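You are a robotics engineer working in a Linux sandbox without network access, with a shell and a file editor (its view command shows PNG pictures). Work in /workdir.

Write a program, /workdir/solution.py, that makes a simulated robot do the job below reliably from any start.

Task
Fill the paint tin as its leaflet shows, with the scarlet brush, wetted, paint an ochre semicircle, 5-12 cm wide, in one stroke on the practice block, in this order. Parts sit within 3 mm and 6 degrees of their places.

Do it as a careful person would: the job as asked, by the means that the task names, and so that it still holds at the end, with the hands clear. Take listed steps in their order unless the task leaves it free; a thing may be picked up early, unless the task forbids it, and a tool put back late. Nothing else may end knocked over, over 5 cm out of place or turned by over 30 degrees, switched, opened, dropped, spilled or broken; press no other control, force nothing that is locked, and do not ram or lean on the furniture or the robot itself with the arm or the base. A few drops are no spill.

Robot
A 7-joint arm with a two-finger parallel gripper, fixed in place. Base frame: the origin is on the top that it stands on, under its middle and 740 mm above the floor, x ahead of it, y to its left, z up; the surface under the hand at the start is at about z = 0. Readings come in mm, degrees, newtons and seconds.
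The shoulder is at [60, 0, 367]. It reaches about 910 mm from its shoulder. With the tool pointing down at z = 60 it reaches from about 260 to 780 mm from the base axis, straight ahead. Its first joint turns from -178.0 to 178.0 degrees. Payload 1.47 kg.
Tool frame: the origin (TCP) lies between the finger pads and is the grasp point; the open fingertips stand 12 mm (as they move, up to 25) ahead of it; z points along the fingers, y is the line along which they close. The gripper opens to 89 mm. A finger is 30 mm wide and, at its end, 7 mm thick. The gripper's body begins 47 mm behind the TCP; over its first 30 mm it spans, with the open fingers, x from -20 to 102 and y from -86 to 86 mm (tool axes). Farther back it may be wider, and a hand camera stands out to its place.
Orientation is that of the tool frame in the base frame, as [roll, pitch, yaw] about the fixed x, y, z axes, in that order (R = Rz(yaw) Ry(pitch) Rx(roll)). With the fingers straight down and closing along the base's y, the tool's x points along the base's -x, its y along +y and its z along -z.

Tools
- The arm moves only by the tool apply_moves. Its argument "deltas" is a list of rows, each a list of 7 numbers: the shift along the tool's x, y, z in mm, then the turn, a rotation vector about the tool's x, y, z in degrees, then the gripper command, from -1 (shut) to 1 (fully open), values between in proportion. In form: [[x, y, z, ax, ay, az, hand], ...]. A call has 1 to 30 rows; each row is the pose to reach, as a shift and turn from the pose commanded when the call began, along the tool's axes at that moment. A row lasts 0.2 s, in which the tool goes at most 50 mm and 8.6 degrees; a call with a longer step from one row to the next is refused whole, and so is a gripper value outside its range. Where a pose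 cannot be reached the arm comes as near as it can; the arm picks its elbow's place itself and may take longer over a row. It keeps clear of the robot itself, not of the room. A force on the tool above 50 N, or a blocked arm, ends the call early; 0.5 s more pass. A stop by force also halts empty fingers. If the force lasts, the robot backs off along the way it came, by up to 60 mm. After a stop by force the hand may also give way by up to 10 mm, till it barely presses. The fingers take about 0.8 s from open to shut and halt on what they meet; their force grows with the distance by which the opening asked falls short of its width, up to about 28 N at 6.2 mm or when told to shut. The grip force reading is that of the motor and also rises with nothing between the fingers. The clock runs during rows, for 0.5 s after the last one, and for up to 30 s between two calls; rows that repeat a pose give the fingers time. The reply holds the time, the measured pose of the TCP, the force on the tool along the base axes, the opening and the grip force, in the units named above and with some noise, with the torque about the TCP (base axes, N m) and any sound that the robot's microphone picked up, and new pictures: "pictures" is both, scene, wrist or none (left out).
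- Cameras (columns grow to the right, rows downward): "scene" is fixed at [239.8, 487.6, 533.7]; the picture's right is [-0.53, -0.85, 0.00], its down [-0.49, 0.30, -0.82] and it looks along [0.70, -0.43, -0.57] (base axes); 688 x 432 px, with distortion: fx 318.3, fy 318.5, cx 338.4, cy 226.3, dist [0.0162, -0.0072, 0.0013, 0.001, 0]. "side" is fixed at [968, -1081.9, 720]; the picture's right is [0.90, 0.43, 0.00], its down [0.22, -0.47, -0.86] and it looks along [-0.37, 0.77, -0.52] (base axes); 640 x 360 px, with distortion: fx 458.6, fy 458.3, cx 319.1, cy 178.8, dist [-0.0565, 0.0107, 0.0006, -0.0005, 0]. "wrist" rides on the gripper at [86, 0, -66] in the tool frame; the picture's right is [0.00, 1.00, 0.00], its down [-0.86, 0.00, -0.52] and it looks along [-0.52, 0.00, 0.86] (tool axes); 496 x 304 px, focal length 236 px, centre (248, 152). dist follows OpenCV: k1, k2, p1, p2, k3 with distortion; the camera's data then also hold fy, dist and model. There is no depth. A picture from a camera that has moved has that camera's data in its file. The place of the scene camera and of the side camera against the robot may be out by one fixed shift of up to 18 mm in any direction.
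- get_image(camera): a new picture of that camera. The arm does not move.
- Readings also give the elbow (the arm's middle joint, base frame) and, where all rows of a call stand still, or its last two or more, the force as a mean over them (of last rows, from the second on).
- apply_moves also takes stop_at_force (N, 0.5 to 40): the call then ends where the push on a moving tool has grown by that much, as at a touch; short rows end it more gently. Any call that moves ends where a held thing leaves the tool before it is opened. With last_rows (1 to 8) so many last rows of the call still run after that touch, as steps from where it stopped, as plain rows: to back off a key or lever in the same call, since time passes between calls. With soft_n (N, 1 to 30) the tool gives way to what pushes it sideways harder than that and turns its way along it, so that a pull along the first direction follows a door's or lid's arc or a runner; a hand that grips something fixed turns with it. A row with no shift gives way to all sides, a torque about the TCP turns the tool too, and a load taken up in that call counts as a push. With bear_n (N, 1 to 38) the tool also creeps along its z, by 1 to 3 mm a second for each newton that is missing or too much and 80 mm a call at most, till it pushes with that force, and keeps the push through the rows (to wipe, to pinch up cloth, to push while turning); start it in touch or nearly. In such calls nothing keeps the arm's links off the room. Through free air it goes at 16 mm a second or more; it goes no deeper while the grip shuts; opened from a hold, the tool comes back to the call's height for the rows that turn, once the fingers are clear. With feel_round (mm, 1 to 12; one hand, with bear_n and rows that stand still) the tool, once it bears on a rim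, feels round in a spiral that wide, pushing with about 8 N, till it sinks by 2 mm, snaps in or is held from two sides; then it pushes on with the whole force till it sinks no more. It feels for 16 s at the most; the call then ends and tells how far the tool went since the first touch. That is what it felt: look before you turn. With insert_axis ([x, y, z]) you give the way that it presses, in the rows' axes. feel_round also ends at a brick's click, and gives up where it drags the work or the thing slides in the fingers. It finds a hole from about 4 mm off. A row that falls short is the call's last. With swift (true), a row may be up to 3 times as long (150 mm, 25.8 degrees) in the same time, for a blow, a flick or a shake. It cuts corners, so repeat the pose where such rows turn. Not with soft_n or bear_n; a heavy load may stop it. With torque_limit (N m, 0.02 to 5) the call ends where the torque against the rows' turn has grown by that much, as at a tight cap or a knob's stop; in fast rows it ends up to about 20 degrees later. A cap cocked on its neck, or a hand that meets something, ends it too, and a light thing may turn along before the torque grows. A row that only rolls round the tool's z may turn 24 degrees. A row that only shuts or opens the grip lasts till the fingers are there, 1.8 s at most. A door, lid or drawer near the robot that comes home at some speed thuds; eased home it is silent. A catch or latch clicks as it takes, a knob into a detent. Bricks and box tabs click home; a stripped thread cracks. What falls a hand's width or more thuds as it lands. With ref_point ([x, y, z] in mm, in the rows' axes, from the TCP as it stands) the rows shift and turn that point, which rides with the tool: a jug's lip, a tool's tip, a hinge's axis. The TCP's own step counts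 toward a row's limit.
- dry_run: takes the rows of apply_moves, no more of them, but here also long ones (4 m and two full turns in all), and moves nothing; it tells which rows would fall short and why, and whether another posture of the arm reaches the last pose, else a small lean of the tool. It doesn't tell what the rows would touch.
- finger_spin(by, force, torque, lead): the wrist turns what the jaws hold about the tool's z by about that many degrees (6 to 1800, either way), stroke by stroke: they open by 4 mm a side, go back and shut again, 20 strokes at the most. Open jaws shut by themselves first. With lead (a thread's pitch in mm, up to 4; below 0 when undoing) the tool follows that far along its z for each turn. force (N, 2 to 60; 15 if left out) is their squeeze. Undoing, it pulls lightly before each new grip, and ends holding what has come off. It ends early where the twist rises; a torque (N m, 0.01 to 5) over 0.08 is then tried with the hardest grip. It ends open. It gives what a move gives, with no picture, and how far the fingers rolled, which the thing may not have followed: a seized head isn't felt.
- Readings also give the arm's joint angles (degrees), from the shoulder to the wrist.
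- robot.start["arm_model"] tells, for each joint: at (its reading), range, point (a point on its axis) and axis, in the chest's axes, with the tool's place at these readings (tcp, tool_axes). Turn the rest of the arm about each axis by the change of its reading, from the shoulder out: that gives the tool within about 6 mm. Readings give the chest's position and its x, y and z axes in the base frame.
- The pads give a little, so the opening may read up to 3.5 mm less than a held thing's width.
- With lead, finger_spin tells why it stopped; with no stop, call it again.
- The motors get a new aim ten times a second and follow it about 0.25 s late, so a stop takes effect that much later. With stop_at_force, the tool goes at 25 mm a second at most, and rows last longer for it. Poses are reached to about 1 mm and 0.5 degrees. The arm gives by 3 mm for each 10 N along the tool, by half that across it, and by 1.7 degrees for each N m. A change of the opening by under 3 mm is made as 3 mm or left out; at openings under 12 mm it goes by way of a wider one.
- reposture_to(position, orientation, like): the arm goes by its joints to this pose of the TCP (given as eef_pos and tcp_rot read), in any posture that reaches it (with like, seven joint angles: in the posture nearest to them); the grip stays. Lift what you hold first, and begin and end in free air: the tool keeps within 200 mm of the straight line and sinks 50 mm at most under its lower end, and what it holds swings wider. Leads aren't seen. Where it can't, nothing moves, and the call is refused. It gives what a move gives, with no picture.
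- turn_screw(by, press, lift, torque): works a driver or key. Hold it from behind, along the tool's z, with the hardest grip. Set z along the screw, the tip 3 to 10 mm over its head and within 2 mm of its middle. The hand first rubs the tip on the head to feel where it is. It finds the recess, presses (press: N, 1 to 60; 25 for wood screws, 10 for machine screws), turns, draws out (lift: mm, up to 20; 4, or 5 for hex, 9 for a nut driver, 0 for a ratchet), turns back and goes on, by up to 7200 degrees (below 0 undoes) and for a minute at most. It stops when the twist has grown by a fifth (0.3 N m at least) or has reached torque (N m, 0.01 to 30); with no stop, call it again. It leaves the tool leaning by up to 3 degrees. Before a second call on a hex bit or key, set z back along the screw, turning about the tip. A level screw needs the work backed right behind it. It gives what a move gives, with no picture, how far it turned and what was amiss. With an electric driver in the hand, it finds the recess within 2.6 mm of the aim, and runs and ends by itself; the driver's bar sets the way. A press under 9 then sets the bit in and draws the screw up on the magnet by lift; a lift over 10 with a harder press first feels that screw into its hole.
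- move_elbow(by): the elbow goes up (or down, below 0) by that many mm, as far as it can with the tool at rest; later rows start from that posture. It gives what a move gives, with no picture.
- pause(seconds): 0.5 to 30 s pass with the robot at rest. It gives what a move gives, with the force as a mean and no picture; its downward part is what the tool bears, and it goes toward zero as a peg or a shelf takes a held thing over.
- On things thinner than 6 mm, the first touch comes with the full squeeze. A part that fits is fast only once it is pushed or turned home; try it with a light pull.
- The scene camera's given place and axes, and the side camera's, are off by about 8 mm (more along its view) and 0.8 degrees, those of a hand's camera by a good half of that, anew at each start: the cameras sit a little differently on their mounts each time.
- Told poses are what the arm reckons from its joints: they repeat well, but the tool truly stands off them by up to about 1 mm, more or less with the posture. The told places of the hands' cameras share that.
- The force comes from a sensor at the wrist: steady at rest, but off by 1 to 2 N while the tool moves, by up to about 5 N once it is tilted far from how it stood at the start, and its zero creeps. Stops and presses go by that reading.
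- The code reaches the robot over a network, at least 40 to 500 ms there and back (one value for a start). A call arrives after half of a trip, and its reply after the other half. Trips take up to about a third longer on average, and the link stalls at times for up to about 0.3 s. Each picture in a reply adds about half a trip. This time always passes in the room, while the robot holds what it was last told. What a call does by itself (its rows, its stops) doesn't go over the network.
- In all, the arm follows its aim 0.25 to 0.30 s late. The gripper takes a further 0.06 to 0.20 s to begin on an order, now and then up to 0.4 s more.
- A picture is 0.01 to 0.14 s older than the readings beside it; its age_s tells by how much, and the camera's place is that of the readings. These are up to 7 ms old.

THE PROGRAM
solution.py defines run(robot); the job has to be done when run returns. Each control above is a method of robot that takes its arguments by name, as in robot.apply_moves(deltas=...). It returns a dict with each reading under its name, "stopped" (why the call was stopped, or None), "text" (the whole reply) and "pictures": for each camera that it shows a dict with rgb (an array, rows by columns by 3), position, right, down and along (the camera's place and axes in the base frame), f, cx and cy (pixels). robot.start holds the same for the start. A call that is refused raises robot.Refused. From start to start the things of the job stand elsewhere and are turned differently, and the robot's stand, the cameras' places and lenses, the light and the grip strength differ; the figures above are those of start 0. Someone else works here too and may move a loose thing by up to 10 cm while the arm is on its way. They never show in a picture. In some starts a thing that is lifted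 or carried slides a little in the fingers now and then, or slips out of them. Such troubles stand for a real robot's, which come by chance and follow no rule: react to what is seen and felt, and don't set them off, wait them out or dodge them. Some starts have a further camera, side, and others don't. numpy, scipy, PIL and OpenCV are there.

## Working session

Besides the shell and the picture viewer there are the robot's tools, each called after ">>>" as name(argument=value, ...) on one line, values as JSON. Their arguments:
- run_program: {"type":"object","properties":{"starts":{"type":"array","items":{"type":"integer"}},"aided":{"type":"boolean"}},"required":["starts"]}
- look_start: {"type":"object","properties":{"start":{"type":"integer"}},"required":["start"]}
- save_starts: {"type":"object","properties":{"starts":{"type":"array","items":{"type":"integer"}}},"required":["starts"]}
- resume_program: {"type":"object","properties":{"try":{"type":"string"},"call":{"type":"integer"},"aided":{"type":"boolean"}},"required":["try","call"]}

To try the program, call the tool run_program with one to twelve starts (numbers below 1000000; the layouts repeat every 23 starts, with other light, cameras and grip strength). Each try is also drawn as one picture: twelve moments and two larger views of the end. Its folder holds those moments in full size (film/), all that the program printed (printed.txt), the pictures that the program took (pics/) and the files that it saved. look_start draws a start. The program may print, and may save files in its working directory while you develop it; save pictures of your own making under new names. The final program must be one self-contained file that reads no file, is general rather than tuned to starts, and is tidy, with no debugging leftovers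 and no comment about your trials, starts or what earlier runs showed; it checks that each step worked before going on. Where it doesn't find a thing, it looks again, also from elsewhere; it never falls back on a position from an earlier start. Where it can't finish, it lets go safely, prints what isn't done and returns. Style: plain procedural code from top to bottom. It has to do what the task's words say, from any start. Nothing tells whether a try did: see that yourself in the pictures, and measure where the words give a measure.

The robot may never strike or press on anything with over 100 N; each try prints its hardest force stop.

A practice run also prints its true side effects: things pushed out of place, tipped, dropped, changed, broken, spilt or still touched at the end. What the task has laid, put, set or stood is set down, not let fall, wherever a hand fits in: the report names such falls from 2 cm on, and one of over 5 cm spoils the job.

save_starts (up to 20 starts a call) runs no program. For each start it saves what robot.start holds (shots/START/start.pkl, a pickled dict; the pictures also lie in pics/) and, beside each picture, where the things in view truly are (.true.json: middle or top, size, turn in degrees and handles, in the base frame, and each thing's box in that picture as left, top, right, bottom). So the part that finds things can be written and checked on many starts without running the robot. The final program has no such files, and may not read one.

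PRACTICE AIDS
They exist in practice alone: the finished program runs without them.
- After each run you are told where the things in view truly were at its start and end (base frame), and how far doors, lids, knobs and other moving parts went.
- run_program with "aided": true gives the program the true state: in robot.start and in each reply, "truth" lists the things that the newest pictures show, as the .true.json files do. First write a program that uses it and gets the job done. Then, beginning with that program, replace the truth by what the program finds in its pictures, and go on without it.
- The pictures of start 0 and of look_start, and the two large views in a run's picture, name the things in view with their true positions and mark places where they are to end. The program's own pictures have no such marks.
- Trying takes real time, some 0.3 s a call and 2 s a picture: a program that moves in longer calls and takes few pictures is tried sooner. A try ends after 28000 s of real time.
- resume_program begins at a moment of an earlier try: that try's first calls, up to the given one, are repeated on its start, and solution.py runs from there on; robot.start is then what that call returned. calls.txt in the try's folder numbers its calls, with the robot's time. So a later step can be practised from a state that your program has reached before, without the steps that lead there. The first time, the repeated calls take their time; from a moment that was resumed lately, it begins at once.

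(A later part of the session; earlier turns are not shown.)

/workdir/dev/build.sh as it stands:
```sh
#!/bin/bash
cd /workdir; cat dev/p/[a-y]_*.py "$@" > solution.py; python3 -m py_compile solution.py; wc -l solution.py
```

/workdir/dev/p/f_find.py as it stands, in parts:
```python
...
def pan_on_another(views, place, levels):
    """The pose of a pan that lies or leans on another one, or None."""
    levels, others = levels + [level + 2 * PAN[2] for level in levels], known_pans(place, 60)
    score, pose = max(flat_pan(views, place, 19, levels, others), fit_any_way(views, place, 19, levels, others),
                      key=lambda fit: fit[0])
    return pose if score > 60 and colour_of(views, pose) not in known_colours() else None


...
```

```bash
cd /workdir && cat dev/p/g_fill.py
```

```text
# ---------------------------------------------------------------- taking and setting down

def lowest(R, gap, load=None):
    """How far below the TCP the hand and its load reach."""
    balls = hand_balls(gap) if load is None else np.r_[hand_balls(gap), load]
    return -float((balls[:, :3] @ R[2] - balls[:, 3]).min())


def plan_reach(p, R, gap, ignore=(), load=None, top=HOVER):
    """How to come down to a pose with the fingers at an opening, or None where the arm cannot."""
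    ignore = (*ignore, "clutter")
    q = posture_for(p, R, gap, ignore)
    if q is not None:
        rise = max(top + lowest(R, gap, load) - p[2], 12)
        for way in (UP - R[2, 1] * R[:, 1], -R[:, 2]):
            lift = way * rise / way[2]
            hover = follow_poses(q, [(p + lift * t, R) for t in (0.1, 0.25, 0.5, 0.75, 1)], gap, ignore)
            if hover is not None and posture_room(hover, gap, (), load) > 2:
                return {"tool": (p, R), "gap": gap, "lift": lift, "hover": hover, "load": load}
    return None


def hover_over(reach):
    """Go to the top of a reach with empty fingers, and take a picture there."""
    set_opening(reach["gap"])
    travel(reach["hover"])
    return look()


def take(reach, width):
    """Come down on a thing, shut the fingers on it and lift it."""
    p, R = reach["tool"]
    move_to(p + reach["lift"], R)
    S["way out"] = p + reach["lift"]
    if move_to(p, R, 5, stop_at_force=5):
        raise Trouble("the fingers met something on the way down")
    set_opening(0)
    if abs(opening() - width) > 2:
        set_opening(reach["gap"])
        raise Trouble("the fingers did not shut on the thing")
    S["load"], S["width"] = reach["load"], opening()
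    withdraw(12)
    check_hold()


def check_hold():
    if opening() < S["width"] - 3:
        raise Trouble("the thing slipped out of the fingers")


def withdraw(step=20):
    if S["way out"] is not None:
        move_to(S["way out"], None, step)
        S["way out"] = None


def touch_down(p, R, force, beyond=4.0):
    """Lower what is held towards a pose until it touches: how far above the pose that was."""
    move_to(np.array([p[0], p[1], tool_pose()[0][2]]), R)
    move_to(p - beyond * UP, R, 1.5, stop_at_force=force)
    check_hold()
    return tool_pose()[0][2] - p[2]


def let_go(gap):
    set_opening(gap)
    S["load"] = S["held"] = None
    withdraw()


def carry_to(reach):
    if reach is None:
        raise Trouble("the place cannot be reached")
    travel(reach["hover"])
    S["way out"] = reach["tool"][0] + reach["lift"]
    check_hold()


def free_places(clearance):
    """Level places on the mat or in front of it, with room round them and in easy reach, nearest first."""
    here, places = tool_pose()[0], []
    for place in to_base(S["mat"], grid_points(np.arange(-360, 361, 20), np.arange(-280, 141, 20), (0,))):
        above = np.array([[*place[:2], 18, clearance], [*place[:2], 140, 115]])
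        if (320 < np.linalg.norm((place - S["shoulder"])[:2]) < 600
                and room_around(above, ("table", "mat", "clutter")) > 0
                and on_mat(place, clearance) == on_mat(place, -clearance)):
            places.append(place + UP * MAT_TOP * on_mat(place))
    return sorted(places, key=lambda place: np.linalg.norm(place - here) + np.linalg.norm(place - S["tin"][0]))


def set_aside(tilt, clearance=50):
    """Lay what is held on a free place, with the tool at a tilt: the place.

    Where it touches too high, something has come to lie there, and another place is tried.
    """
    load, gap, yaw = S["load"], opening() + 12, heading(tool_pose()[1][:, 1]) + 90
    middle, occupied = load[:, :3].mean(axis=0), []
    for place in free_places(clearance)[:60]:
        if any(np.linalg.norm(place - other) < clearance + 20 for other in occupied):
            continue
        reaches = []
        for R in (hand_down(yaw + more, tilt) for more in range(0, 360, 45)):
            p = place - R @ middle * [1, 1, 0] - UP * (load[:, :3] @ R[2] - load[:, 3]).min()
            reaches.append(plan_reach(p, R, gap, (), load))
        if any(reaches):
            reach = min(filter(None, reaches), key=lambda option: effort(option["hover"]))
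            carry_to(reach)
            if touch_down(*reach["tool"], 3, 8) < 6 or len(occupied) == 2:
                let_go(gap)
                return place
            occupied.append(place)
            withdraw()
    raise Trouble("no free place")


def recover():
    """After a step that failed: back off, and set down or let go of what is in the fingers."""
    try:
        command("pause", seconds=0.5)
        lost = S["load"] is not None and opening() < S["width"] - 3
        was_held, place = S["held"], tool_pose()[0]
        if lost:
            S["load"] = S["held"] = None
        withdraw()
        if S["held"] == "pan":
            examine(set_aside(S["laying tilt"]))
        elif S["held"] == "tube":
            lay_tube_aside()
        elif S["held"] == "brush":
            return_brush()
        else:
            set_opening(50)
            if lost and was_held == "pan":
                find_tin_again()
                look_round(place)
    except Trouble as trouble:
        print(f"While backing off: {trouble}")


def keep_trying(step, tries, *arguments):
    """Repeat a step until it reports that it is done."""
    for _ in range(tries):
        try:
            if S["held"] is None and step(*arguments):
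                return True
            if S["held"] is not None:
                recover()
        except Trouble as trouble:
            print(f"Trying again: {trouble}")
            recover()
    return False


# ---------------------------------------------------------------- filling the tin

def pan_width(side):
    return 2 * PAN[int(side % 180 == 0)]


def grip_on_pan(pose, grip):
    """The tool's pose on a pan.

    A grip is (side, tilt, skew, aside, depth). Side 0 or 180 takes the pan by its ends and 90 or 270
    by its long sides. With a skew the pads meet these faces at an angle, and set the pan straight as
    they shut. Aside and depth place the fingertips from the pan's middle, along the tool's x and z.
    """
    side, tilt, skew, aside, depth = grip
    R = pose[1] @ hand_down(side, tilt) @ about_x(skew)
    return pose[0] + R @ [aside, 0, depth - tip_ahead(pan_width(side))], R


def plan_grip(pan, grip):
    tool, width = grip_on_pan(pan["pose"], grip), pan_width(grip[0])
    if any(np.linalg.norm(p - tool[0]) < 7 and R[:, 2] @ tool[1][:, 2] > 0.97 and abs(R[:, 1] @ tool[1][:, 1]) > 0.9
           for p, R in S["failed grips"]):
        return None
    corners = to_local(tool, to_base(pan["pose"], grid_points((-1, 1), (-1, 1), (-1, 1)) * PAN))
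    for spare in (14, 7):
        reach = plan_reach(*tool, width + spare, (pan["box"],), np.c_[corners, np.zeros(8)])
        if reach is not None:
            return {**reach, "grip": grip, "cost": 0.1 * effort(reach["hover"]) + 3 * (spare < 10)}
    return None


def seating_grip(i, side):
    """The grip by the top of the ends in which a pan goes into its well, clear of its neighbours."""
    shift = 3 * ((i % 6 > 0 and i - 1 in S["seated"]) - (i % 6 < 5 and i + 1 in S["seated"]))
    return side, 0, 0, shift * (1 if side == 0 else -1), 5 - PAN[2]


def seating_tool(i, side):
    centre, R = well_pose(i)
    return grip_on_pan((centre - UP * S["tin"][0][2], R), seating_grip(i, side))


def plan_seating(i, side, load=None):
    return plan_reach(*seating_tool(i, side), 36, (), load)


def direct_plan(i, pan):
    """A grip in which a flat pan can go straight to its well, or None."""
    if pan["colour"] == i and tilt_of(pan["pose"]) < 1:
        for side in ((180, 0) if i % 6 < 3 else (0, 180)):
            plans = [plan_grip(pan, (taken_from, *seating_grip(i, side)[1:])) for taken_from in (0, 180)]
            if any(plans) and plan_seating(i, side):
                return {**min(filter(None, plans), key=lambda plan: plan["cost"]), "laying tilt": 0, "side": side}
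    return None


def deepest_grip(pan, *grip):
    """How deep the fingers can go round a pan before they meet something."""
    width, ignore = pan_width(grip[0]), (pan["box"], "clutter")
    for depth in np.arange(6, -10, -0.75):
        p, R = grip_on_pan(pan["pose"], (*grip, depth))
        if all(hand_room(p, R, gap, ignore) > 0.3 for gap in (width + 7, width)):
            return depth
    return -20


def ways_to_lay(side, tilt, upside_down):
    """The tool's tilts for laying down a pan held in a grip, each with a cost.

    A pan that is let go at a roll of up to 40 degrees falls flat. One that cannot be turned so far
    at once is put on its long side, to be taken again.
    """
    rolls = {} if upside_down else {0: 0, 15: 1.2, 30: 2.4, 40: 5}
    if side % 180 == 0:
        rolls.update({80: 31, 90: 30, 100: 31})
    ways = [(wrap(tilt - sign * roll), cost) for roll, cost in rolls.items() for sign in (1, -1)]
    return [(laying, cost + 0.02 * abs(laying)) for laying, cost in ways if -45 <= laying <= 50]


def turning_grips(pan, side, tilt, skew):
    """The grips at one attitude that hold enough of a pan: (cost, grip, tilt for laying it down), best first."""
    down = -(pan["pose"][1] @ hand_down(side, tilt) @ about_x(skew))[2, 2]
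    ways = ways_to_lay(side, tilt, tilt_of(pan["pose"]) > 135)
    if down < 0.4 or not ways:
        return []
    across, lost = pan_width(side + 90) / 2, pan_width(side) / 2 * np.sin(np.radians(abs(skew)))
    face = grid_points(np.arange(0.5 - across, across), (0,), np.arange(-5, 6)) @ hand_down(0, tilt)
    grips = []
    for aside in range(-16, 17, 4):
        free = deepest_grip(pan, side, tilt, skew, aside)
        for laying, cost in ways:
            up = hand_down(0, laying)[2]
            depth = min(free, (aside * up[0] - 15 * abs(up[0]) - (face @ up).min() - 1) / -up[2])
            area = np.sum(within(face[:, 0], face[:, 2], (aside, depth - lost - 8), (15, 8)))
            if area >= 15:
                grips.append((cost + 500 / area + 6 * (1 - down), (side, tilt, skew, aside, depth), laying))
    return sorted(grips)


def turning_plan(pan):
    """A grip in which a pan that cannot go straight to its well can be laid down better, or None."""
    plans = []
    for skews in ((0,), (12, -12), (24, -24)):
        for side, tilt, skew in itertools.product(range(0, 360, 90), range(-180, 180, 10), skews):
            for cost, grip, laying in turning_grips(pan, side, tilt, skew)[:9:3]:
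                plan = plan_grip(pan, grip)
                if plan is not None:
                    plans.append({**plan, "cost": plan["cost"] + cost + 0.5 * abs(skew), "laying tilt": laying})
                    break
        if any(plan["cost"] < 30 + 25 * (tilt_of(pan["pose"]) > 135) for plan in plans):
            break
    return min(plans, key=lambda plan: plan["cost"], default=None)


def take_pan(pan, plan):
    """Look at a pan once more and take it; False if it lies so differently that a new plan is due."""
    check_pan(pan, hover_over(plan))
    p, R = grip_on_pan(pan["pose"], plan["grip"])
    if np.linalg.norm(p - plan["tool"][0]) > 3.5 or np.linalg.norm(rotation_vector(R.T @ plan["tool"][1])) > 6:
        return False
    forget_pan(pan)
    S["laying tilt"] = plan["laying tilt"]
    try:
        take({**plan, "tool": (p, R)}, pan_width(plan["grip"][0]))
    except Trouble:
        S["load"] = None
        S["failed grips"].append((p, R))
        set_opening(plan["gap"])
        withdraw()
        look_round(pan["pose"][0])
        raise
    S["held"] = "pan"
    return True


def lower_into_tin(pose_for, plan_for, play):
    """Carry what is held over its place in the tin and lower it until it is down at the right height."""
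    for _ in range(2):
        carry_to(plan_for())
        if check_tin(look()):
            break
    else:
        raise Trouble("the tin could not be measured")
    p, R = pose_for()
    for offset in ((0, 0, 0), (2, 0, 0), (-2, 0, 0), (0, 2, 0), (0, -2, 0)):
        if touch_down(p + R @ offset * [1, 1, 0], R, 3.5) < play:
            return
        move_by(4 * UP)
    raise Trouble("it did not go into its place")


def sits_in_well(i, view):
    """Whether paint of the right colour shows squarely in a well; white paint has no outline to go by."""
    centre, R = well_pose(i)
    shifts = grid_points(np.arange(-5, 6), np.arange(-5, 6), (0,))
    best = shifts[pan_scores([view], centre + shifts, np.tile(R, (len(shifts), 1, 1)), 0.6)[:, 2].argmax()]
    return colour_of([view], (centre, R)) == i and (i == WHITE or np.linalg.norm(best) < 3.1)


def note_seated(i):
    S["seated"].add(i)
    set_tin(S["tin"])
    return True


def fill_well(i):
    """One step towards having a pan in its well: True once it is there."""
    if pan_for(i) is None:
        search_for_pans(lambda: pan_for(i) is not None)
    pan = pan_for(i)
    if pan["colour"] == i and tilt_of(pan["pose"]) < 1 and np.linalg.norm(pan["pose"][0] - well_pose(i)[0]) < 2.5:
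        forget_pan(pan)
        return note_seated(i)
    plan = direct_plan(i, pan) or turning_plan(pan)
    if plan is None:
        S["failed grips"].clear()
        forget_pan(pan)
        if pan["colour"] == i:
            examine(pan["pose"][0])
        raise Trouble("no way to grip the pan")
    if not take_pan(pan, plan):
        return False
    S["failed grips"].clear()
    if "side" not in plan:
        examine(set_aside(plan["laying tilt"]))
        return False
    lower_into_tin(lambda: seating_tool(i, plan["side"]), lambda: plan_seating(i, plan["side"], S["load"]), 3)
    let_go(36)
    view = look()
    check_tin(view)
    if sits_in_well(i, view) or sits_in_well(i, look_at(well_pose(i)[0], 165)):
        return note_seated(i)
    examine(well_pose(i)[0])
    raise Trouble("the pan did not show as seated")


def measure_tube(view, guess, level):
    """The tube's pose and the height of its middle, from the dark bands at its ends; None if they don't show."""
    bands = []
    for side in (-1, 1):
        patch = level_grid(guess, (side * BAND - 12, -9), (side * BAND + 12, 9), level + TUBE_RADIUS, 0.25)[:, ::side]
        rgb, visible = seen_at(view, patch)
        shade = cv2.blur(rgb.mean(axis=2), (7, 25))
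        inner, band, outer = shade[:, :-24], shade[:, 12:-12], shade[:, 24:]
        dip = np.minimum((inner + outer) / 2 - band, 3 * (outer - band)) * visible[:, 12:-12]
        if dip.max() < 18:
            return None
        innermost = np.argmax(dip.max(axis=0) > max(18, 0.5 * dip.max()) - 0.1)
        dip[:, innermost + 16:] = 0
        weight = np.maximum(dip - 0.75 * dip.max(), 0)[..., None]
        bands.append((patch[:, 12:-12] * weight).sum(axis=(0, 1)) / weight.sum())
    eye, run = view["pose"][0], bands[1] - bands[0]
    middle = eye + (np.mean(bands, axis=0) - eye) * 2 * BAND / np.linalg.norm(run)
    return flat_pose(*middle[:2], heading(run)), middle[2] - TUBE_RADIUS


def note_tube(pose, level):
    set_thing("tube", pose)
    S["tube level"] = level


def grip_on_tube(pose, level, side, roll=0):
    floor = TRAY_TOP if on_tin(pose[0]) else max(levels_near(pose[0], 12))
    R = pose[1] @ about_x(roll) @ hand_down(side)
    return pose[0] * [1, 1, 0] + UP * max(level - 2, floor + 1.2) - R[:, 2] * tip_ahead(9), R


def plan_tube_grip(pose, level):
    for roll, gap in itertools.product((0, 20, -20), (30, 18)):
        plans = []
        for side in (0, 180):
            tool = grip_on_tube(pose, level, side, roll)
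            axis = to_local(tool, to_base(pose, grid_points(np.linspace(-46, 46, 7), (0,), (level,))))
            reach = plan_reach(*tool, gap, ("tube",), np.c_[axis, [TUBE_RADIUS] * 7])
            plans += [] if reach is None else [{**reach, "side": side, "roll": roll}]
        if plans:
            return min(plans, key=lambda plan: effort(plan["hover"]))
    raise Trouble("no way to grip the tube")


def groove_pose():
    return to_base(S["tin"], [*GROOVE, 0]) * [1, 1, 0], S["tin"][1]


def lay_tube_aside():
    place = set_aside(0, 70)
    note_tube(flat_pose(*place[:2], heading(tool_pose()[1][:, 0])), place[2] + TUBE_RADIUS)


def stow_tube():
    """One try at laying the tube in the groove: True once it lies there."""
    plan = plan_tube_grip(S["tube"], S["tube level"])
    seen = measure_tube(hover_over(plan), S["tube"], S["tube level"])
    if seen is None:
        view = find_again("tube", 170)
        note_tube(*(measure_tube(view, S["tube"], TUBE_LEVEL - 4) or (S["tube"], TUBE_LEVEL - 4)))
        return False
    note_tube(*seen)
    p, R = grip_on_tube(*seen, plan["side"], plan["roll"])
    if np.linalg.norm(p - plan["tool"][0]) > 4:
        return False
    drop_box("tube")
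    take({**plan, "tool": (p, R)}, 2 * TUBE_RADIUS)
    S["held"] = "tube"

    def over_groove():
        return grip_on_tube(groove_pose(), GROOVE_LEVEL, side)

    side = 180 * (tool_pose()[1][:, 0] @ S["tin"][1][:, 0] < 0)
    if plan_reach(*over_groove(), 15, (), S["load"]) is None:
        side = 180 - side
    lower_into_tin(over_groove, lambda: plan_reach(*over_groove(), 15, (), S["load"]), 0.8)
    let_go(15)
    note_tube(groove_pose(), GROOVE_LEVEL)
    set_opening(40)
    return tube_in_groove(look())


def tube_in_groove(view):
    check_tin(view)
    seen = measure_tube(view, groove_pose(), GROOVE_LEVEL)
    if seen is None:
        raise Trouble("the tube does not show in the groove")
    note_tube(*seen)
    return np.all(np.abs(to_local(groove_pose(), seen[0][0])[:2]) < (3, 2.2)) and seen[1] < GROOVE_LEVEL + 3
```

```bash
cd /workdir && cat dev/p/h_paint.py
```

```text
# ---------------------------------------------------------------- painting
#
# A hold on the brush is (side, tilt, aside, ahead, lever): side 0 has the camera towards the handle's end
# and 180 towards the tip, and tilt is the tool's tilt at which the brush lies level. Under a push of a few
# newtons the brush pivots between the pads, about a point that lies aside and ahead of the TCP and a
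# lever's length from the tip. So the tip is kept on a surface by rolling the hand steadily about that
# point, by the "feed".

def brush_tool(hold, tip, yaw, slope, feed=0.0):
    """The tool's pose with the brush's tip at a point and its handle rising at a slope towards yaw."""
    side, tilt, aside, ahead, lever = hold
    sign = -1 if side else 1
    R = hand_down(yaw + side, tilt + (slope + feed) * sign)
    return tip + about_z(yaw) @ about_y(-slope) @ [lever, 0, 0] + R @ [aside * sign, 0, -ahead], R


def pivoted(hold, feed):
    side, tilt, *pivot = hold
    return side, tilt + feed * (-1 if side else 1), *pivot


def on_brush(hold, along, across=(0,)):
    """Points of the held brush in the tool's frame, by their distances from its tip and from its axis."""
    return to_local(brush_tool(hold, np.zeros(3), 0, 0), grid_points(along, across, (0,)))


def brush_balls(hold):
    along = np.arange(0, 201, 12.5)
    return np.c_[on_brush(hold, along), np.minimum(along / 3, 5)]


def keep_brush(hold):
    S["hold"], S["load"] = hold, brush_balls(hold)


def measure_brush(view):
    """Note how far the brush has slid in the fingers, by where its scarlet handle begins."""
    along = np.arange(30, 62, 0.25)
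    points = to_base(tool_pose(), on_brush(S["hold"], along, np.arange(-2, 2.1, 0.5)))
    rgb = seen_at(view, points)[0].reshape(len(along), -1, 3)
    redness = np.median((rgb[..., 0] - rgb[..., 1]) / (rgb.sum(axis=2) + 30), axis=1)
    rise = gaussian_filter1d(redness, 4, order=1)
    if rise.max() < 0.012:
        raise Trouble("the brush does not show in the fingers as it should")
    keep_brush((*S["hold"][:4], S["hold"][4] + FERRULE_END - along[rise.argmax()]))


def lying_brush_tool(hold, pose, level):
    return brush_tool(hold, to_base(pose, [-100, 0, level]), heading(pose[1][:, 0]), 0)


def steepening_feed(hold):
    """The feed that brings the brush as near the fingers' direction as it can be pressed."""
    return hold[1] - 45


def steepening_path(hold, yaw, slope):
    """Each path is a list of (tip, slope, feed). This one presses the handle's end on a free place."""
    tip = S["free place"] + 2.5 * UP - about_z(yaw) @ about_y(-slope) @ [200, 0, 0]
    return [(tip, slope, feed) for feed in np.linspace(0, steepening_feed(hold) - 1.5, 16)]


def dipping_path(hold, yaw, slope):
    return [(S["cup"][0] - about_z(yaw) @ [11, 0, 0] + UP * 30, slope, 0)]


def rubbing_path(hold, yaw, slope):
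    return [(to_base(well_pose(OCHRE), [0, 5 * np.sin(k * np.pi / 4), PAN[2]]), slope, feed)
            for k, feed in enumerate(np.linspace(2, RUB_FEED + 1, 73))]


def chatter(path, yaw):
    """How apt the tip is to hop, as it does where a steep brush is pushed along."""
    return max(-(b[0] - a[0]) @ about_z(yaw)[:, 0] / (np.linalg.norm(b[0] - a[0]) + 0.1) * np.tan(np.radians(a[1]))
               for a, b in zip(path, path[1:] + path[-1:]))


def paper_frame(place):
    """A frame at a place on the practice block, which faces the way that the tin does."""
    centre, R = S["block"]
    R = R @ about_z(180 * (R[:, 0] @ S["tin"][1][:, 0] < 0))
    return to_base((centre, R), [*place, PAPER_TOP]), R


def stroke_path(hold, yaw, slope):
    """The semicircle, gone round in the smoothest way."""
    angles = np.linspace(0, np.pi, 10)
    figure = np.r_[np.c_[-np.cos(angles), np.sin(angles), 0 * angles], grid_points((0.33, -0.33, -1), (0,), (0,))]
    paths = []
    for mirror, order in itertools.product((1, -1), (1, -1)):
        tips = FIGURE_RADIUS * (figure[::order] * [mirror, 1, 1] - [0, 0.5, 0])
        tips = to_base(paper_frame(S["figure place"]), tips)
        run = np.r_[0, np.cumsum(np.linalg.norm(np.diff(tips, axis=0), axis=1))]
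        landing = [(tips[0], slope, feed) for feed in (-6, -3, 0)]
        paths.append(landing + [(tip, slope + (LAST_SLOPE - slope) * part, 3 + (STROKE_FEED - 3) * part)
                                for tip, part in zip(tips, run / run[-1])])
    return min(paths, key=lambda path: chatter(path, yaw))


# For each stage: its path, the slopes that suit it, and the height from which the brush comes down.
STAGES = {"steepen": (steepening_path, (-25, -21), HOVER), "dip": (dipping_path, (50, 45, 55), CUP_TOP + 20),
          "rub": (rubbing_path, (40, 35), HOVER), "stroke": (stroke_path, (27, 31, 35, 39), HOVER)}


def plan_stage(name, hold):
    """The direction and slope of the brush in which the arm best does a stage, or None."""
    path_for, slopes, top = STAGES[name]
    load, plans = brush_balls(hold), []
    for slope, yaw in itertools.product(slopes, range(0, 360, 20)):
        path = path_for(hold, yaw, slope)
        poses = [brush_tool(hold, tip, yaw, *rest) for tip, *rest in path]
        checked = poses[::len(poses) // 8 + 1] + [poses[-1], (poses[-1][0] + 30 * UP, poses[-1][1])]
        raised = load[to_base(poses[0], load[:, :3])[:, 2] > top + 20]
        room = min(hand_room(*pose, 10, ("clutter",), raised) for pose in checked)
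        reach = plan_reach(*poses[0], 10, (), load, top) if room > 3 else None
        end = reach and follow_poses(reach["hover"], checked, 10, ("clutter",), room=1)
        if within_limits(end, 8) and within_limits(reach["hover"], 8):
            cost = awkwardness(reach["hover"]) + awkwardness(end) + 3 * abs(slopes[0] - slope) + 2 * max(0, 20 - room)
            cost += 80 * chatter(path, yaw) * (name == "stroke")
            plans.append({**reach, "yaw": yaw, "slope": slope, "start": path[0][0], "poses": poses, "cost": cost})
    return min(plans, key=lambda plan: plan["cost"] + 0.5 * effort(plan["hover"]), default=None)


def brush_grips(level):
    """The ways to take the brush, each as deep in the fingers as the floor under it allows."""
    floor, plans = max(levels_near(S["brush"][0], 20)), []
    for side, tilt in itertools.product((180, 0), (0, 10, 19, 22, 26, 31)):
        aside = 15 - tilt / 6
        grip, lever = (side, -tilt if side else tilt, aside), BRUSH_GRIP - aside
        p, R = lying_brush_tool((*grip, tip_ahead(10), lever), S["brush"], level)
        depth = min(12, (p[2] - lowest(R, 10) - floor - 1.5) / -R[2, 2])
        hold = *grip, tip_ahead(10) - depth, lever
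        reach = plan_reach(*lying_brush_tool(hold, S["brush"], level), 30, ("brush",), brush_balls(hold))
        if depth > 1 and reach is not None:
            plans.append({**reach, "hold": hold, "cost": 2 * awkwardness(reach["hover"]) + 3 * (12 - depth)})
    return plans


def painting_grips():
    """Choose a blank place on the block: the grips, with the tip in the camera's sight, that do for all stages."""
    grips = [plan for plan in brush_grips(BRUSH_LEVEL) if plan["hold"][0] == 180]
    blank = [place for place in FIGURE_PLACES if place not in S["figures"]]
    for place in sorted(blank, key=lambda place: abs(np.linalg.norm(paper_frame(place)[0] - S["shoulder"]) - 600)):
        S["figure place"], plans = place, []
        for plan in grips:
            stages = [plan_stage(name, pivoted(plan["hold"], steepening_feed(plan["hold"]) + feed))
                      for name, feed in (("dip", 0), ("rub", 0), ("stroke", RUB_FEED))]
            if all(stages):
                plans.append({**plan, "cost": plan["cost"] + sum(stage["cost"] for stage in stages)})
        if plans:
            return plans
    raise Trouble("no blank place on the block can be painted on")


def brush_level():
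    """The height of the brush's middle: on its rests, or on whatever it lies on."""
    x, y, _ = to_local(S["brush home"], S["brush"][0])
    if abs(x) < 30 and abs(y) < 5 and S["brush"][1][:, 0] @ S["brush home"][1][:, 0] > 0.99:
        return BRUSH_LEVEL
    return max(levels_near(S["brush"][0], 5)) + 5


def take_brush(plans):
    if not plans:
        raise Trouble("no way to hold the brush")
    plan = min(plans, key=lambda option: option["cost"])
    score, pose = refine_thing("brush", [hover_over(plan)], S["brush"], brush_level())
    if score < 0.35 or abs(to_local(S["brush"], pose[0])[1]) > 4:
        raise Trouble("the brush is no longer as it was")
    drop_box("brush")
    take(plan, 9.7)
    S["held"] = "brush"
    keep_brush(plan["hold"])


def go_to_stage(name):
    plan = plan_stage(name, S["hold"])
    carry_to(plan)
    return plan


def steepen_brush():
    """Pivot the brush in the fingers, so that its tip points more nearly the way that they do."""
    for S["free place"] in free_places(60)[:24:2]:
        if plan_stage("steepen", S["hold"]) is not None:
            break
    poses = go_to_stage("steepen")["poses"]
    if move_to(*poses[0], 8, stop_at_force=8) or run_rows(poses, stop_at_force=15):
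        raise Trouble("the brush did not pivot")
    keep_brush(pivoted(S["hold"], steepening_feed(S["hold"])))
    withdraw()


def wet_brush():
    plan = go_to_stage("dip")
    p, R = plan["tool"]
    move_to(p + plan["lift"], R)
    if move_to(p, R, 5, stop_at_force=4):
        raise Trouble("the brush met something in the cup")
    command("pause", seconds=1.5)
    check_hold()
    withdraw(10)


def lift_brush(feed, level):
    keep_brush(pivoted(S["hold"], feed))
    move_by(UP * (HOVER - level + 3), 8)
    S["way out"] = None


def take_up_paint():
    """Feel for the ochre paint with the tip, and rub on it."""
    find_tin_again()
    plan = go_to_stage("rub")
    measure_brush(look())
    yaw, slope = plan["yaw"], plan["slope"]
    path = rubbing_path(S["hold"], yaw, slope)
    high = touch_down(*brush_tool(S["hold"], path[0][0], yaw, slope), 2, 9)
    if abs(high) > 8:
        raise Trouble("the tip did not meet the paint where it should")
    keep_brush(pivoted(S["hold"], -np.degrees(high / S["hold"][4] / np.cos(np.radians(slope)))))
    for first in range(0, len(path), 25):
        run_rows([brush_tool(S["hold"], tip, yaw, *rest) for tip, *rest in path[first:first + 25]], stop_at_force=15)
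    lift_brush(RUB_FEED, WELL_FLOOR + 2 * PAN[2])


def tuft_is_ochre(view):
    """Whether the held brush's tuft shows a strong yellow, against the white of the block."""
    points = to_base(tool_pose(), on_brush(S["hold"], TUFT + np.arange(-4, 4.1, 0.5), np.arange(-4, 4.1, 0.5)))
    tuft = seen_at(view, points)[0] / S["white"]
    paper = seen_at(view, level_grid(S["block"], -BLOCK, BLOCK, PAPER_TOP, 3))[0].mean(axis=2)
    return np.percentile(tuft[:, 0] - tuft[:, 2], 85) > 0.45 * np.percentile(paper, 75)


def make_stroke():
    """The whole figure in one slow call, from above the paper to above it again."""
    view = find_again("block", 230)
    measure_brush(view)
    if not tuft_is_ochre(view):
        raise Trouble("the brush did not take up enough paint")
    plan = go_to_stage("stroke")
    poses, S["figures"][S["figure place"]] = plan["poses"], plan["start"]
    stopped = run_rows(poses + [(poses[-1][0] + 8 * UP, poses[-1][1])], stop_at_force=20)
    lift_brush(STROKE_FEED - 1, PAPER_TOP)
    if stopped:
        raise Trouble("the stroke was cut short")


def return_brush():
    """Lay the brush on its rests. Where the hand cannot tilt enough, the rests press it level."""
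    side, level_at, *pivot = S["hold"]
    for tilt in level_at + np.array(sorted(range(-45, 46, 3), key=abs)):
        reach = plan_reach(*lying_brush_tool((side, tilt, *pivot), S["brush home"], BRUSH_LEVEL), 26, (), S["load"])
        if reach is not None and hand_room(*reach["tool"], 10, ("clutter",)) > 1:
            carry_to(reach)
            touch_down(*reach["tool"], 4 if tilt == level_at else 11, 1.5)
            let_go(26)
            return set_thing("brush", S["brush home"])
    raise Trouble("the brush's rests cannot be reached")


def put_brush_away():
    """See that the brush lies on its rests, and put it there if it does not."""
    find_again("brush", 200)
    if brush_level() == BRUSH_LEVEL:
        return True
    take_brush(brush_grips(brush_level()))
    return_brush()
    return False


def is_one_line(rgb, excused):
    """Whether a picture, at a pixel to the mm, shows a closed line of paint over 5 cm wide, and unbroken.

    Where the tip has hopped, the line has a gap, a neck, or a darker spot where its parts overlap.
    """
    line = warmth(rgb) > np.percentile(warmth(rgb)[~excused], 15) + 0.06
    core = distance_transform_edt(np.pad(line | excused, 1))[1:-1, 1:-1] > 4.5
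    enclosed = binary_fill_holes(core) & ~line & ~excused
    if enclosed.sum() < 80 or np.count_nonzero(line.sum(axis=0) > 3) < 55:
        return False
    density = np.log(np.median(rgb[enclosed, 1]) / (rgb[..., 1] + 1))[core & ~excused]
    return np.sum(density > 1.42 * np.percentile(density, 75)) < 4


def semicircle_shows():
    """Look at the last figure on the block. Its two ends may overlap."""
    place, start = list(S["figures"].items())[-1]
    set_opening(89)
    view = find_again("block", 230)
    points = level_grid(paper_frame(place), (-42, -30), (42, 30), 0, 1)
    rgb, visible = seen_at(view, points)
    return is_one_line(rgb, ~visible | (np.linalg.norm(points - start, axis=2) < 17))


def paint():
    """One try at the semicircle, on a blank place of the block: True once it shows there."""
    if S["figures"] and semicircle_shows():
        return True
    find_again("block", 230)
    find_again("cup", 190)
    if not put_brush_away():
        return False
    take_brush(painting_grips())
    steepen_brush()
    wet_brush()
    take_up_paint()
    make_stroke()
    return_brush()
    return semicircle_shows()
```

```bash
cd /workdir && sed -i 's/return pose if score > 60 and colour_of/return pose if score > 68 and colour_of/' dev/p/f_find.py && dev/build.sh dev/z_debug.py
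```

```text
2205 solution.py
```

>>> run_program(starts=[38,41,43,44], aided=true)

```text
start 38: the program ran to its end; ended at 7238 s after 3378 calls; force stops 0; side effects: none; picture: runs/040_start38/film.png
truly, at the start (base frame, mm): studio paint tin middle [241.0, 354.0, 17.0], turned -89.0 degrees; lemon yellow whole pan middle [259.0, 739.0, 18.0], turned 170.0 degrees; yellow ochre whole pan middle [254.0, 499.0, 18.0], turned 24.0 degrees; orange whole pan middle [339.0, 518.0, 18.0], turned 148.0 degrees; cadmium red whole pan middle [342.0, 737.0, 18.0], turned -51.0 degrees; rose whole pan middle [219.0, 699.0, 18.0], turned 163.0 degrees; violet whole pan middle [148.0, 592.0, 14.0], turned -96.0 degrees; cobalt blue whole pan middle [279.0, 654.0, 18.0], turned 89.0 degrees; turquoise whole pan middle [46.0, 587.0, 6.0], turned -63.0 degrees; sap green whole pan middle [145.0, 440.0, 13.0], turned -75.0 degrees; burnt umber whole pan middle [81.0, 255.0, 6.0], turned -100.0 degrees; lamp black whole pan middle [172.0, 495.0, 18.0], turned 90.0 degrees; chinese white whole pan middle [421.0, 559.0, 18.0], turned -174.0 degrees; travel brush tube middle [389.0, 556.0, 24.0], turned -89.0 degrees; scarlet brush middle [335.0, 80.0, 27.0], turned 91.0 degrees; practice block middle [234.0, 149.0, 16.0], turned -89.0 degrees
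truly, at the end (base frame, mm): studio paint tin middle [242.0, 354.0, 17.0], turned -89.0 degrees; lemon yellow whole pan middle [277.0, 413.0, 22.0], turned 91.0 degrees; yellow ochre whole pan middle [278.0, 390.0, 22.0], turned 91.0 degrees; orange whole pan middle [278.0, 367.0, 22.0], turned 91.0 degrees; cadmium red whole pan middle [278.0, 342.0, 22.0], turned 91.0 degrees; rose whole pan middle [279.0, 318.0, 22.0], turned -90.0 degrees; violet whole pan middle [279.0, 294.0, 22.0], turned -89.0 degrees; cobalt blue whole pan middle [231.0, 413.0, 22.0], turned 91.0 degrees; turquoise whole pan middle [227.0, 374.0, 27.0], turned 124.0 degrees; sap green whole pan middle [145.0, 440.0, 13.0], turned -75.0 degrees; burnt umber whole pan middle [81.0, 255.0, 6.0], turned -100.0 degrees; lamp black whole pan middle [172.0, 495.0, 18.0], turned 90.0 degrees; chinese white whole pan middle [421.0, 559.0, 18.0], turned -174.0 degrees; travel brush tube middle [389.0, 556.0, 24.0], turned -89.0 degrees; scarlet brush middle [335.0, 80.0, 27.0], turned 91.0 degrees; practice block middle [234.0, 149.0, 16.0], turned -89.0 degrees
[201] Trying again: something stopped the arm on its way
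[332] Trying again: something stopped the arm on its way
[543] Trying again: a pan was not found
[784] Trying again: a pan was not found
[992] Trying again: a pan was not found
[1200] Trying again: a pan was not found
[1410] Trying again: a pan was not found
[1608] Trying again: a pan was not found
[1800] Trying again: a pan was not found
[2011] Trying again: a pan was not found
[2209] Trying again: a pan was not found
[2402] Trying again: a pan was not found
[2593] Trying again: a pan was not found
[2782] Trying again: a pan was not found
[2990] Trying again: a pan was not found
[3179] Trying again: a pan was not found
[3375] Trying again: a pan was not found
[3377] Not done: the turquoise pan, the sap green pan, the burnt umber pan, the lamp black pan, the chinese white pan, the tube, the semicircle, putting the brush back
real 5452 cpu 654 calls 3378 looks 1152

start 41: the program ran to its end; ended at 1078 s after 503 calls; force stops 0; side effects: none; picture: runs/040_start41/film.png
truly, at the start (base frame, mm): studio paint tin middle [505.0, 238.0, 17.0], turned 0.0 degrees; lemon yellow whole pan middle [273.0, 193.0, 18.0], turned 37.0 degrees; yellow ochre whole pan middle [137.0, 220.0, 18.0], turned -92.0 degrees; orange whole pan middle [385.0, 371.0, 18.0], turned 55.0 degrees; cadmium red whole pan middle [136.0, 275.0, 18.0], turned 65.0 degrees; rose whole pan middle [402.0, 134.0, 10.0], turned 65.0 degrees; violet whole pan middle [336.0, 213.0, 18.0], turned -174.0 degrees; cobalt blue whole pan middle [110.0, 341.0, 18.0], turned -176.0 degrees; turquoise whole pan middle [352.0, -43.0, 6.0], turned -135.0 degrees; sap green whole pan middle [671.0, 99.0, 6.0], turned 16.0 degrees; burnt umber whole pan middle [461.0, 127.0, 6.0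], turned -23.0 degrees; lamp black whole pan middle [211.0, 155.0, 18.0], turned 84.0 degrees; chinese white whole pan middle [329.0, 351.0, 18.0], turned -114.0 degrees; travel brush tube middle [305.0, 388.0, 24.0], turned 0.0 degrees; scarlet brush middle [780.0, 327.0, 27.0], turned 180.0 degrees; practice block middle [710.0, 227.0, 16.0], turned 0.0 degrees
truly, at the end (base frame, mm): studio paint tin middle [504.0, 238.0, 17.0], turned 0.0 degrees; lemon yellow whole pan middle [445.0, 274.0, 22.0], turned 179.0 degrees; yellow ochre whole pan middle [468.0, 274.0, 22.0], turned 0.0 degrees; orange whole pan middle [492.0, 273.0, 22.0], turned 180.0 degrees; cadmium red whole pan middle [517.0, 274.0, 22.0], turned 0.0 degrees; rose whole pan middle [540.0, 274.0, 22.0], turned 180.0 degrees; violet whole pan middle [564.0, 274.0, 22.0], turned 180.0 degrees; cobalt blue whole pan middle [444.0, 227.0, 22.0], turned 0.0 degrees; turquoise whole pan middle [468.0, 227.0, 22.0], turned 0.0 degrees; sap green whole pan middle [492.0, 228.0, 22.0], turned 179.0 degrees; burnt umber whole pan middle [516.0, 227.0, 22.0], turned 180.0 degrees; lamp black whole pan middle [540.0, 228.0, 22.0], turned 180.0 degrees; chinese white whole pan middle [564.0, 227.0, 22.0], turned 180.0 degrees; travel brush tube middle [504.0, 192.0, 21.0], turned 0.0 degrees; scarlet brush middle [782.0, 327.0, 27.0], turned -180.0 degrees; practice block middle [710.0, 227.0, 16.0], turned 0.0 degrees
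[169] Trying again: the pan did not show as it was
[366] Trying again: the pan did not show as it was
[498] The tin is filled and the semicircle is painted.
real 801 cpu 55 calls 499 looks 115

start 43: the program ran to its end; ended at 1027 s after 551 calls; force stops 0; side effects: none; picture: runs/040_start43/film.png
truly, at the start (base frame, mm): studio paint tin middle [453.0, 127.0, 17.0], turned -135.0 degrees; lemon yellow whole pan middle [577.0, 305.0, 18.0], turned 44.0 degrees; yellow ochre whole pan middle [592.0, 403.0, 12.0], turned -132.0 degrees; orange whole pan middle [755.0, 132.0, 18.0], turned 37.0 degrees; cadmium red whole pan middle [779.0, 312.0, 18.0], turned 168.0 degrees; rose whole pan middle [717.0, 355.0, 18.0], turned 166.0 degrees; violet whole pan middle [269.0, 139.0, 6.0], turned -167.0 degrees; cobalt blue whole pan middle [616.0, 240.0, 18.0], turned 19.0 degrees; turquoise whole pan middle [634.0, 351.0, 18.0], turned 91.0 degrees; sap green whole pan middle [653.0, 456.0, 14.0], turned -133.0 degrees; burnt umber whole pan middle [323.0, 139.0, 10.0], turned 135.0 degrees; lamp black whole pan middle [389.0, 214.0, 10.0], turned -75.0 degrees; chinese white whole pan middle [637.0, -34.0, 13.0], turned 101.0 degrees; travel brush tube middle [700.0, 162.0, 24.0], turned -135.0 degrees; scarlet brush middle [322.0, -131.0, 27.0], turned 45.0 degrees; practice block middle [301.0, -11.0, 16.0], turned -135.0 degrees
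truly, at the end (base frame, mm): studio paint tin middle [452.0, 127.0, 17.0], turned -135.0 degrees; lemon yellow whole pan middle [520.0, 144.0, 22.0], turned 45.0 degrees; yellow ochre whole pan middle [503.0, 127.0, 22.0], turned 45.0 degrees; orange whole pan middle [485.0, 110.0, 22.0], turned 45.0 degrees; cadmium red whole pan middle [469.0, 93.0, 22.0], turned -135.0 degrees; rose whole pan middle [452.0, 77.0, 22.0], turned 45.0 degrees; violet whole pan middle [435.0, 59.0, 22.0], turned 45.0 degrees; cobalt blue whole pan middle [487.0, 176.0, 22.0], turned 45.0 degrees; turquoise whole pan middle [470.0, 159.0, 22.0], turned 45.0 degrees; sap green whole pan middle [453.0, 142.0, 22.0], turned -135.0 degrees; burnt umber whole pan middle [436.0, 126.0, 22.0], turned -135.0 degrees; lamp black whole pan middle [420.0, 109.0, 22.0], turned -135.0 degrees; chinese white whole pan middle [402.0, 92.0, 22.0], turned 45.0 degrees; travel brush tube middle [420.0, 159.0, 20.0], turned -135.0 degrees; scarlet brush middle [322.0, -129.0, 27.0], turned 47.0 degrees; practice block middle [301.0, -11.0, 16.0], turned -135.0 degrees
[546] The tin is filled and the semicircle is painted.
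real 811 cpu 70 calls 547 looks 121

start 44: the program ran to its end; ended at 932 s after 484 calls; force stops 0; side effects: none; picture: runs/040_start44/film.png
truly, at the start (base frame, mm): studio paint tin middle [230.0, 310.0, 17.0], turned -90.0 degrees; lemon yellow whole pan middle [249.0, 518.0, 18.0], turned -103.0 degrees; yellow ochre whole pan middle [131.0, 233.0, 12.0], turned -79.0 degrees; orange whole pan middle [340.0, 492.0, 18.0], turned 121.0 degrees; cadmium red whole pan middle [325.0, 565.0, 18.0], turned -176.0 degrees; rose whole pan middle [254.0, 453.0, 18.0], turned 120.0 degrees; violet whole pan middle [162.0, 677.0, 18.0], turned -66.0 degrees; cobalt blue whole pan middle [441.0, 547.0, 18.0], turned -140.0 degrees; turquoise whole pan middle [82.0, 637.0, 6.0], turned 51.0 degrees; sap green whole pan middle [125.0, 350.0, 6.0], turned 108.0 degrees; burnt umber whole pan middle [204.0, 466.0, 18.0], turned 97.0 degrees; lamp black whole pan middle [131.0, 552.0, 6.0], turned 18.0 degrees; chinese white whole pan middle [443.0, 326.0, 18.0], turned -95.0 degrees; travel brush tube middle [380.0, 510.0, 24.0], turned -90.0 degrees; scarlet brush middle [320.0, 35.0, 27.0], turned 90.0 degrees; practice block middle [220.0, 105.0, 16.0], turned -90.0 degrees
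truly, at the end (base frame, mm): studio paint tin middle [230.0, 310.0, 17.0], turned -90.0 degrees; lemon yellow whole pan middle [266.0, 370.0, 22.0], turned -90.0 degrees; yellow ochre whole pan middle [266.0, 346.0, 22.0], turned -90.0 degrees; orange whole pan middle [266.0, 322.0, 22.0], turned -90.0 degrees; cadmium red whole pan middle [267.0, 298.0, 22.0], turned -90.0 degrees; rose whole pan middle [267.0, 275.0, 22.0], turned 90.0 degrees; violet whole pan middle [266.0, 250.0, 22.0], turned -89.0 degrees; cobalt blue whole pan middle [221.0, 370.0, 22.0], turned -90.0 degrees; turquoise whole pan middle [220.0, 346.0, 22.0], turned 89.0 degrees; sap green whole pan middle [220.0, 322.0, 22.0], turned -90.0 degrees; burnt umber whole pan middle [221.0, 298.0, 22.0], turned -90.0 degrees; lamp black whole pan middle [220.0, 275.0, 22.0], turned -90.0 degrees; chinese white whole pan middle [221.0, 250.0, 22.0], turned -90.0 degrees; travel brush tube middle [184.0, 310.0, 20.0], turned -90.0 degrees; scarlet brush middle [321.0, 36.0, 27.0], turned 88.0 degrees; practice block middle [220.0, 105.0, 16.0], turned -90.0 degrees
[479] The tin is filled and the semicircle is painted.
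real 745 cpu 58 calls 480 looks 108
```

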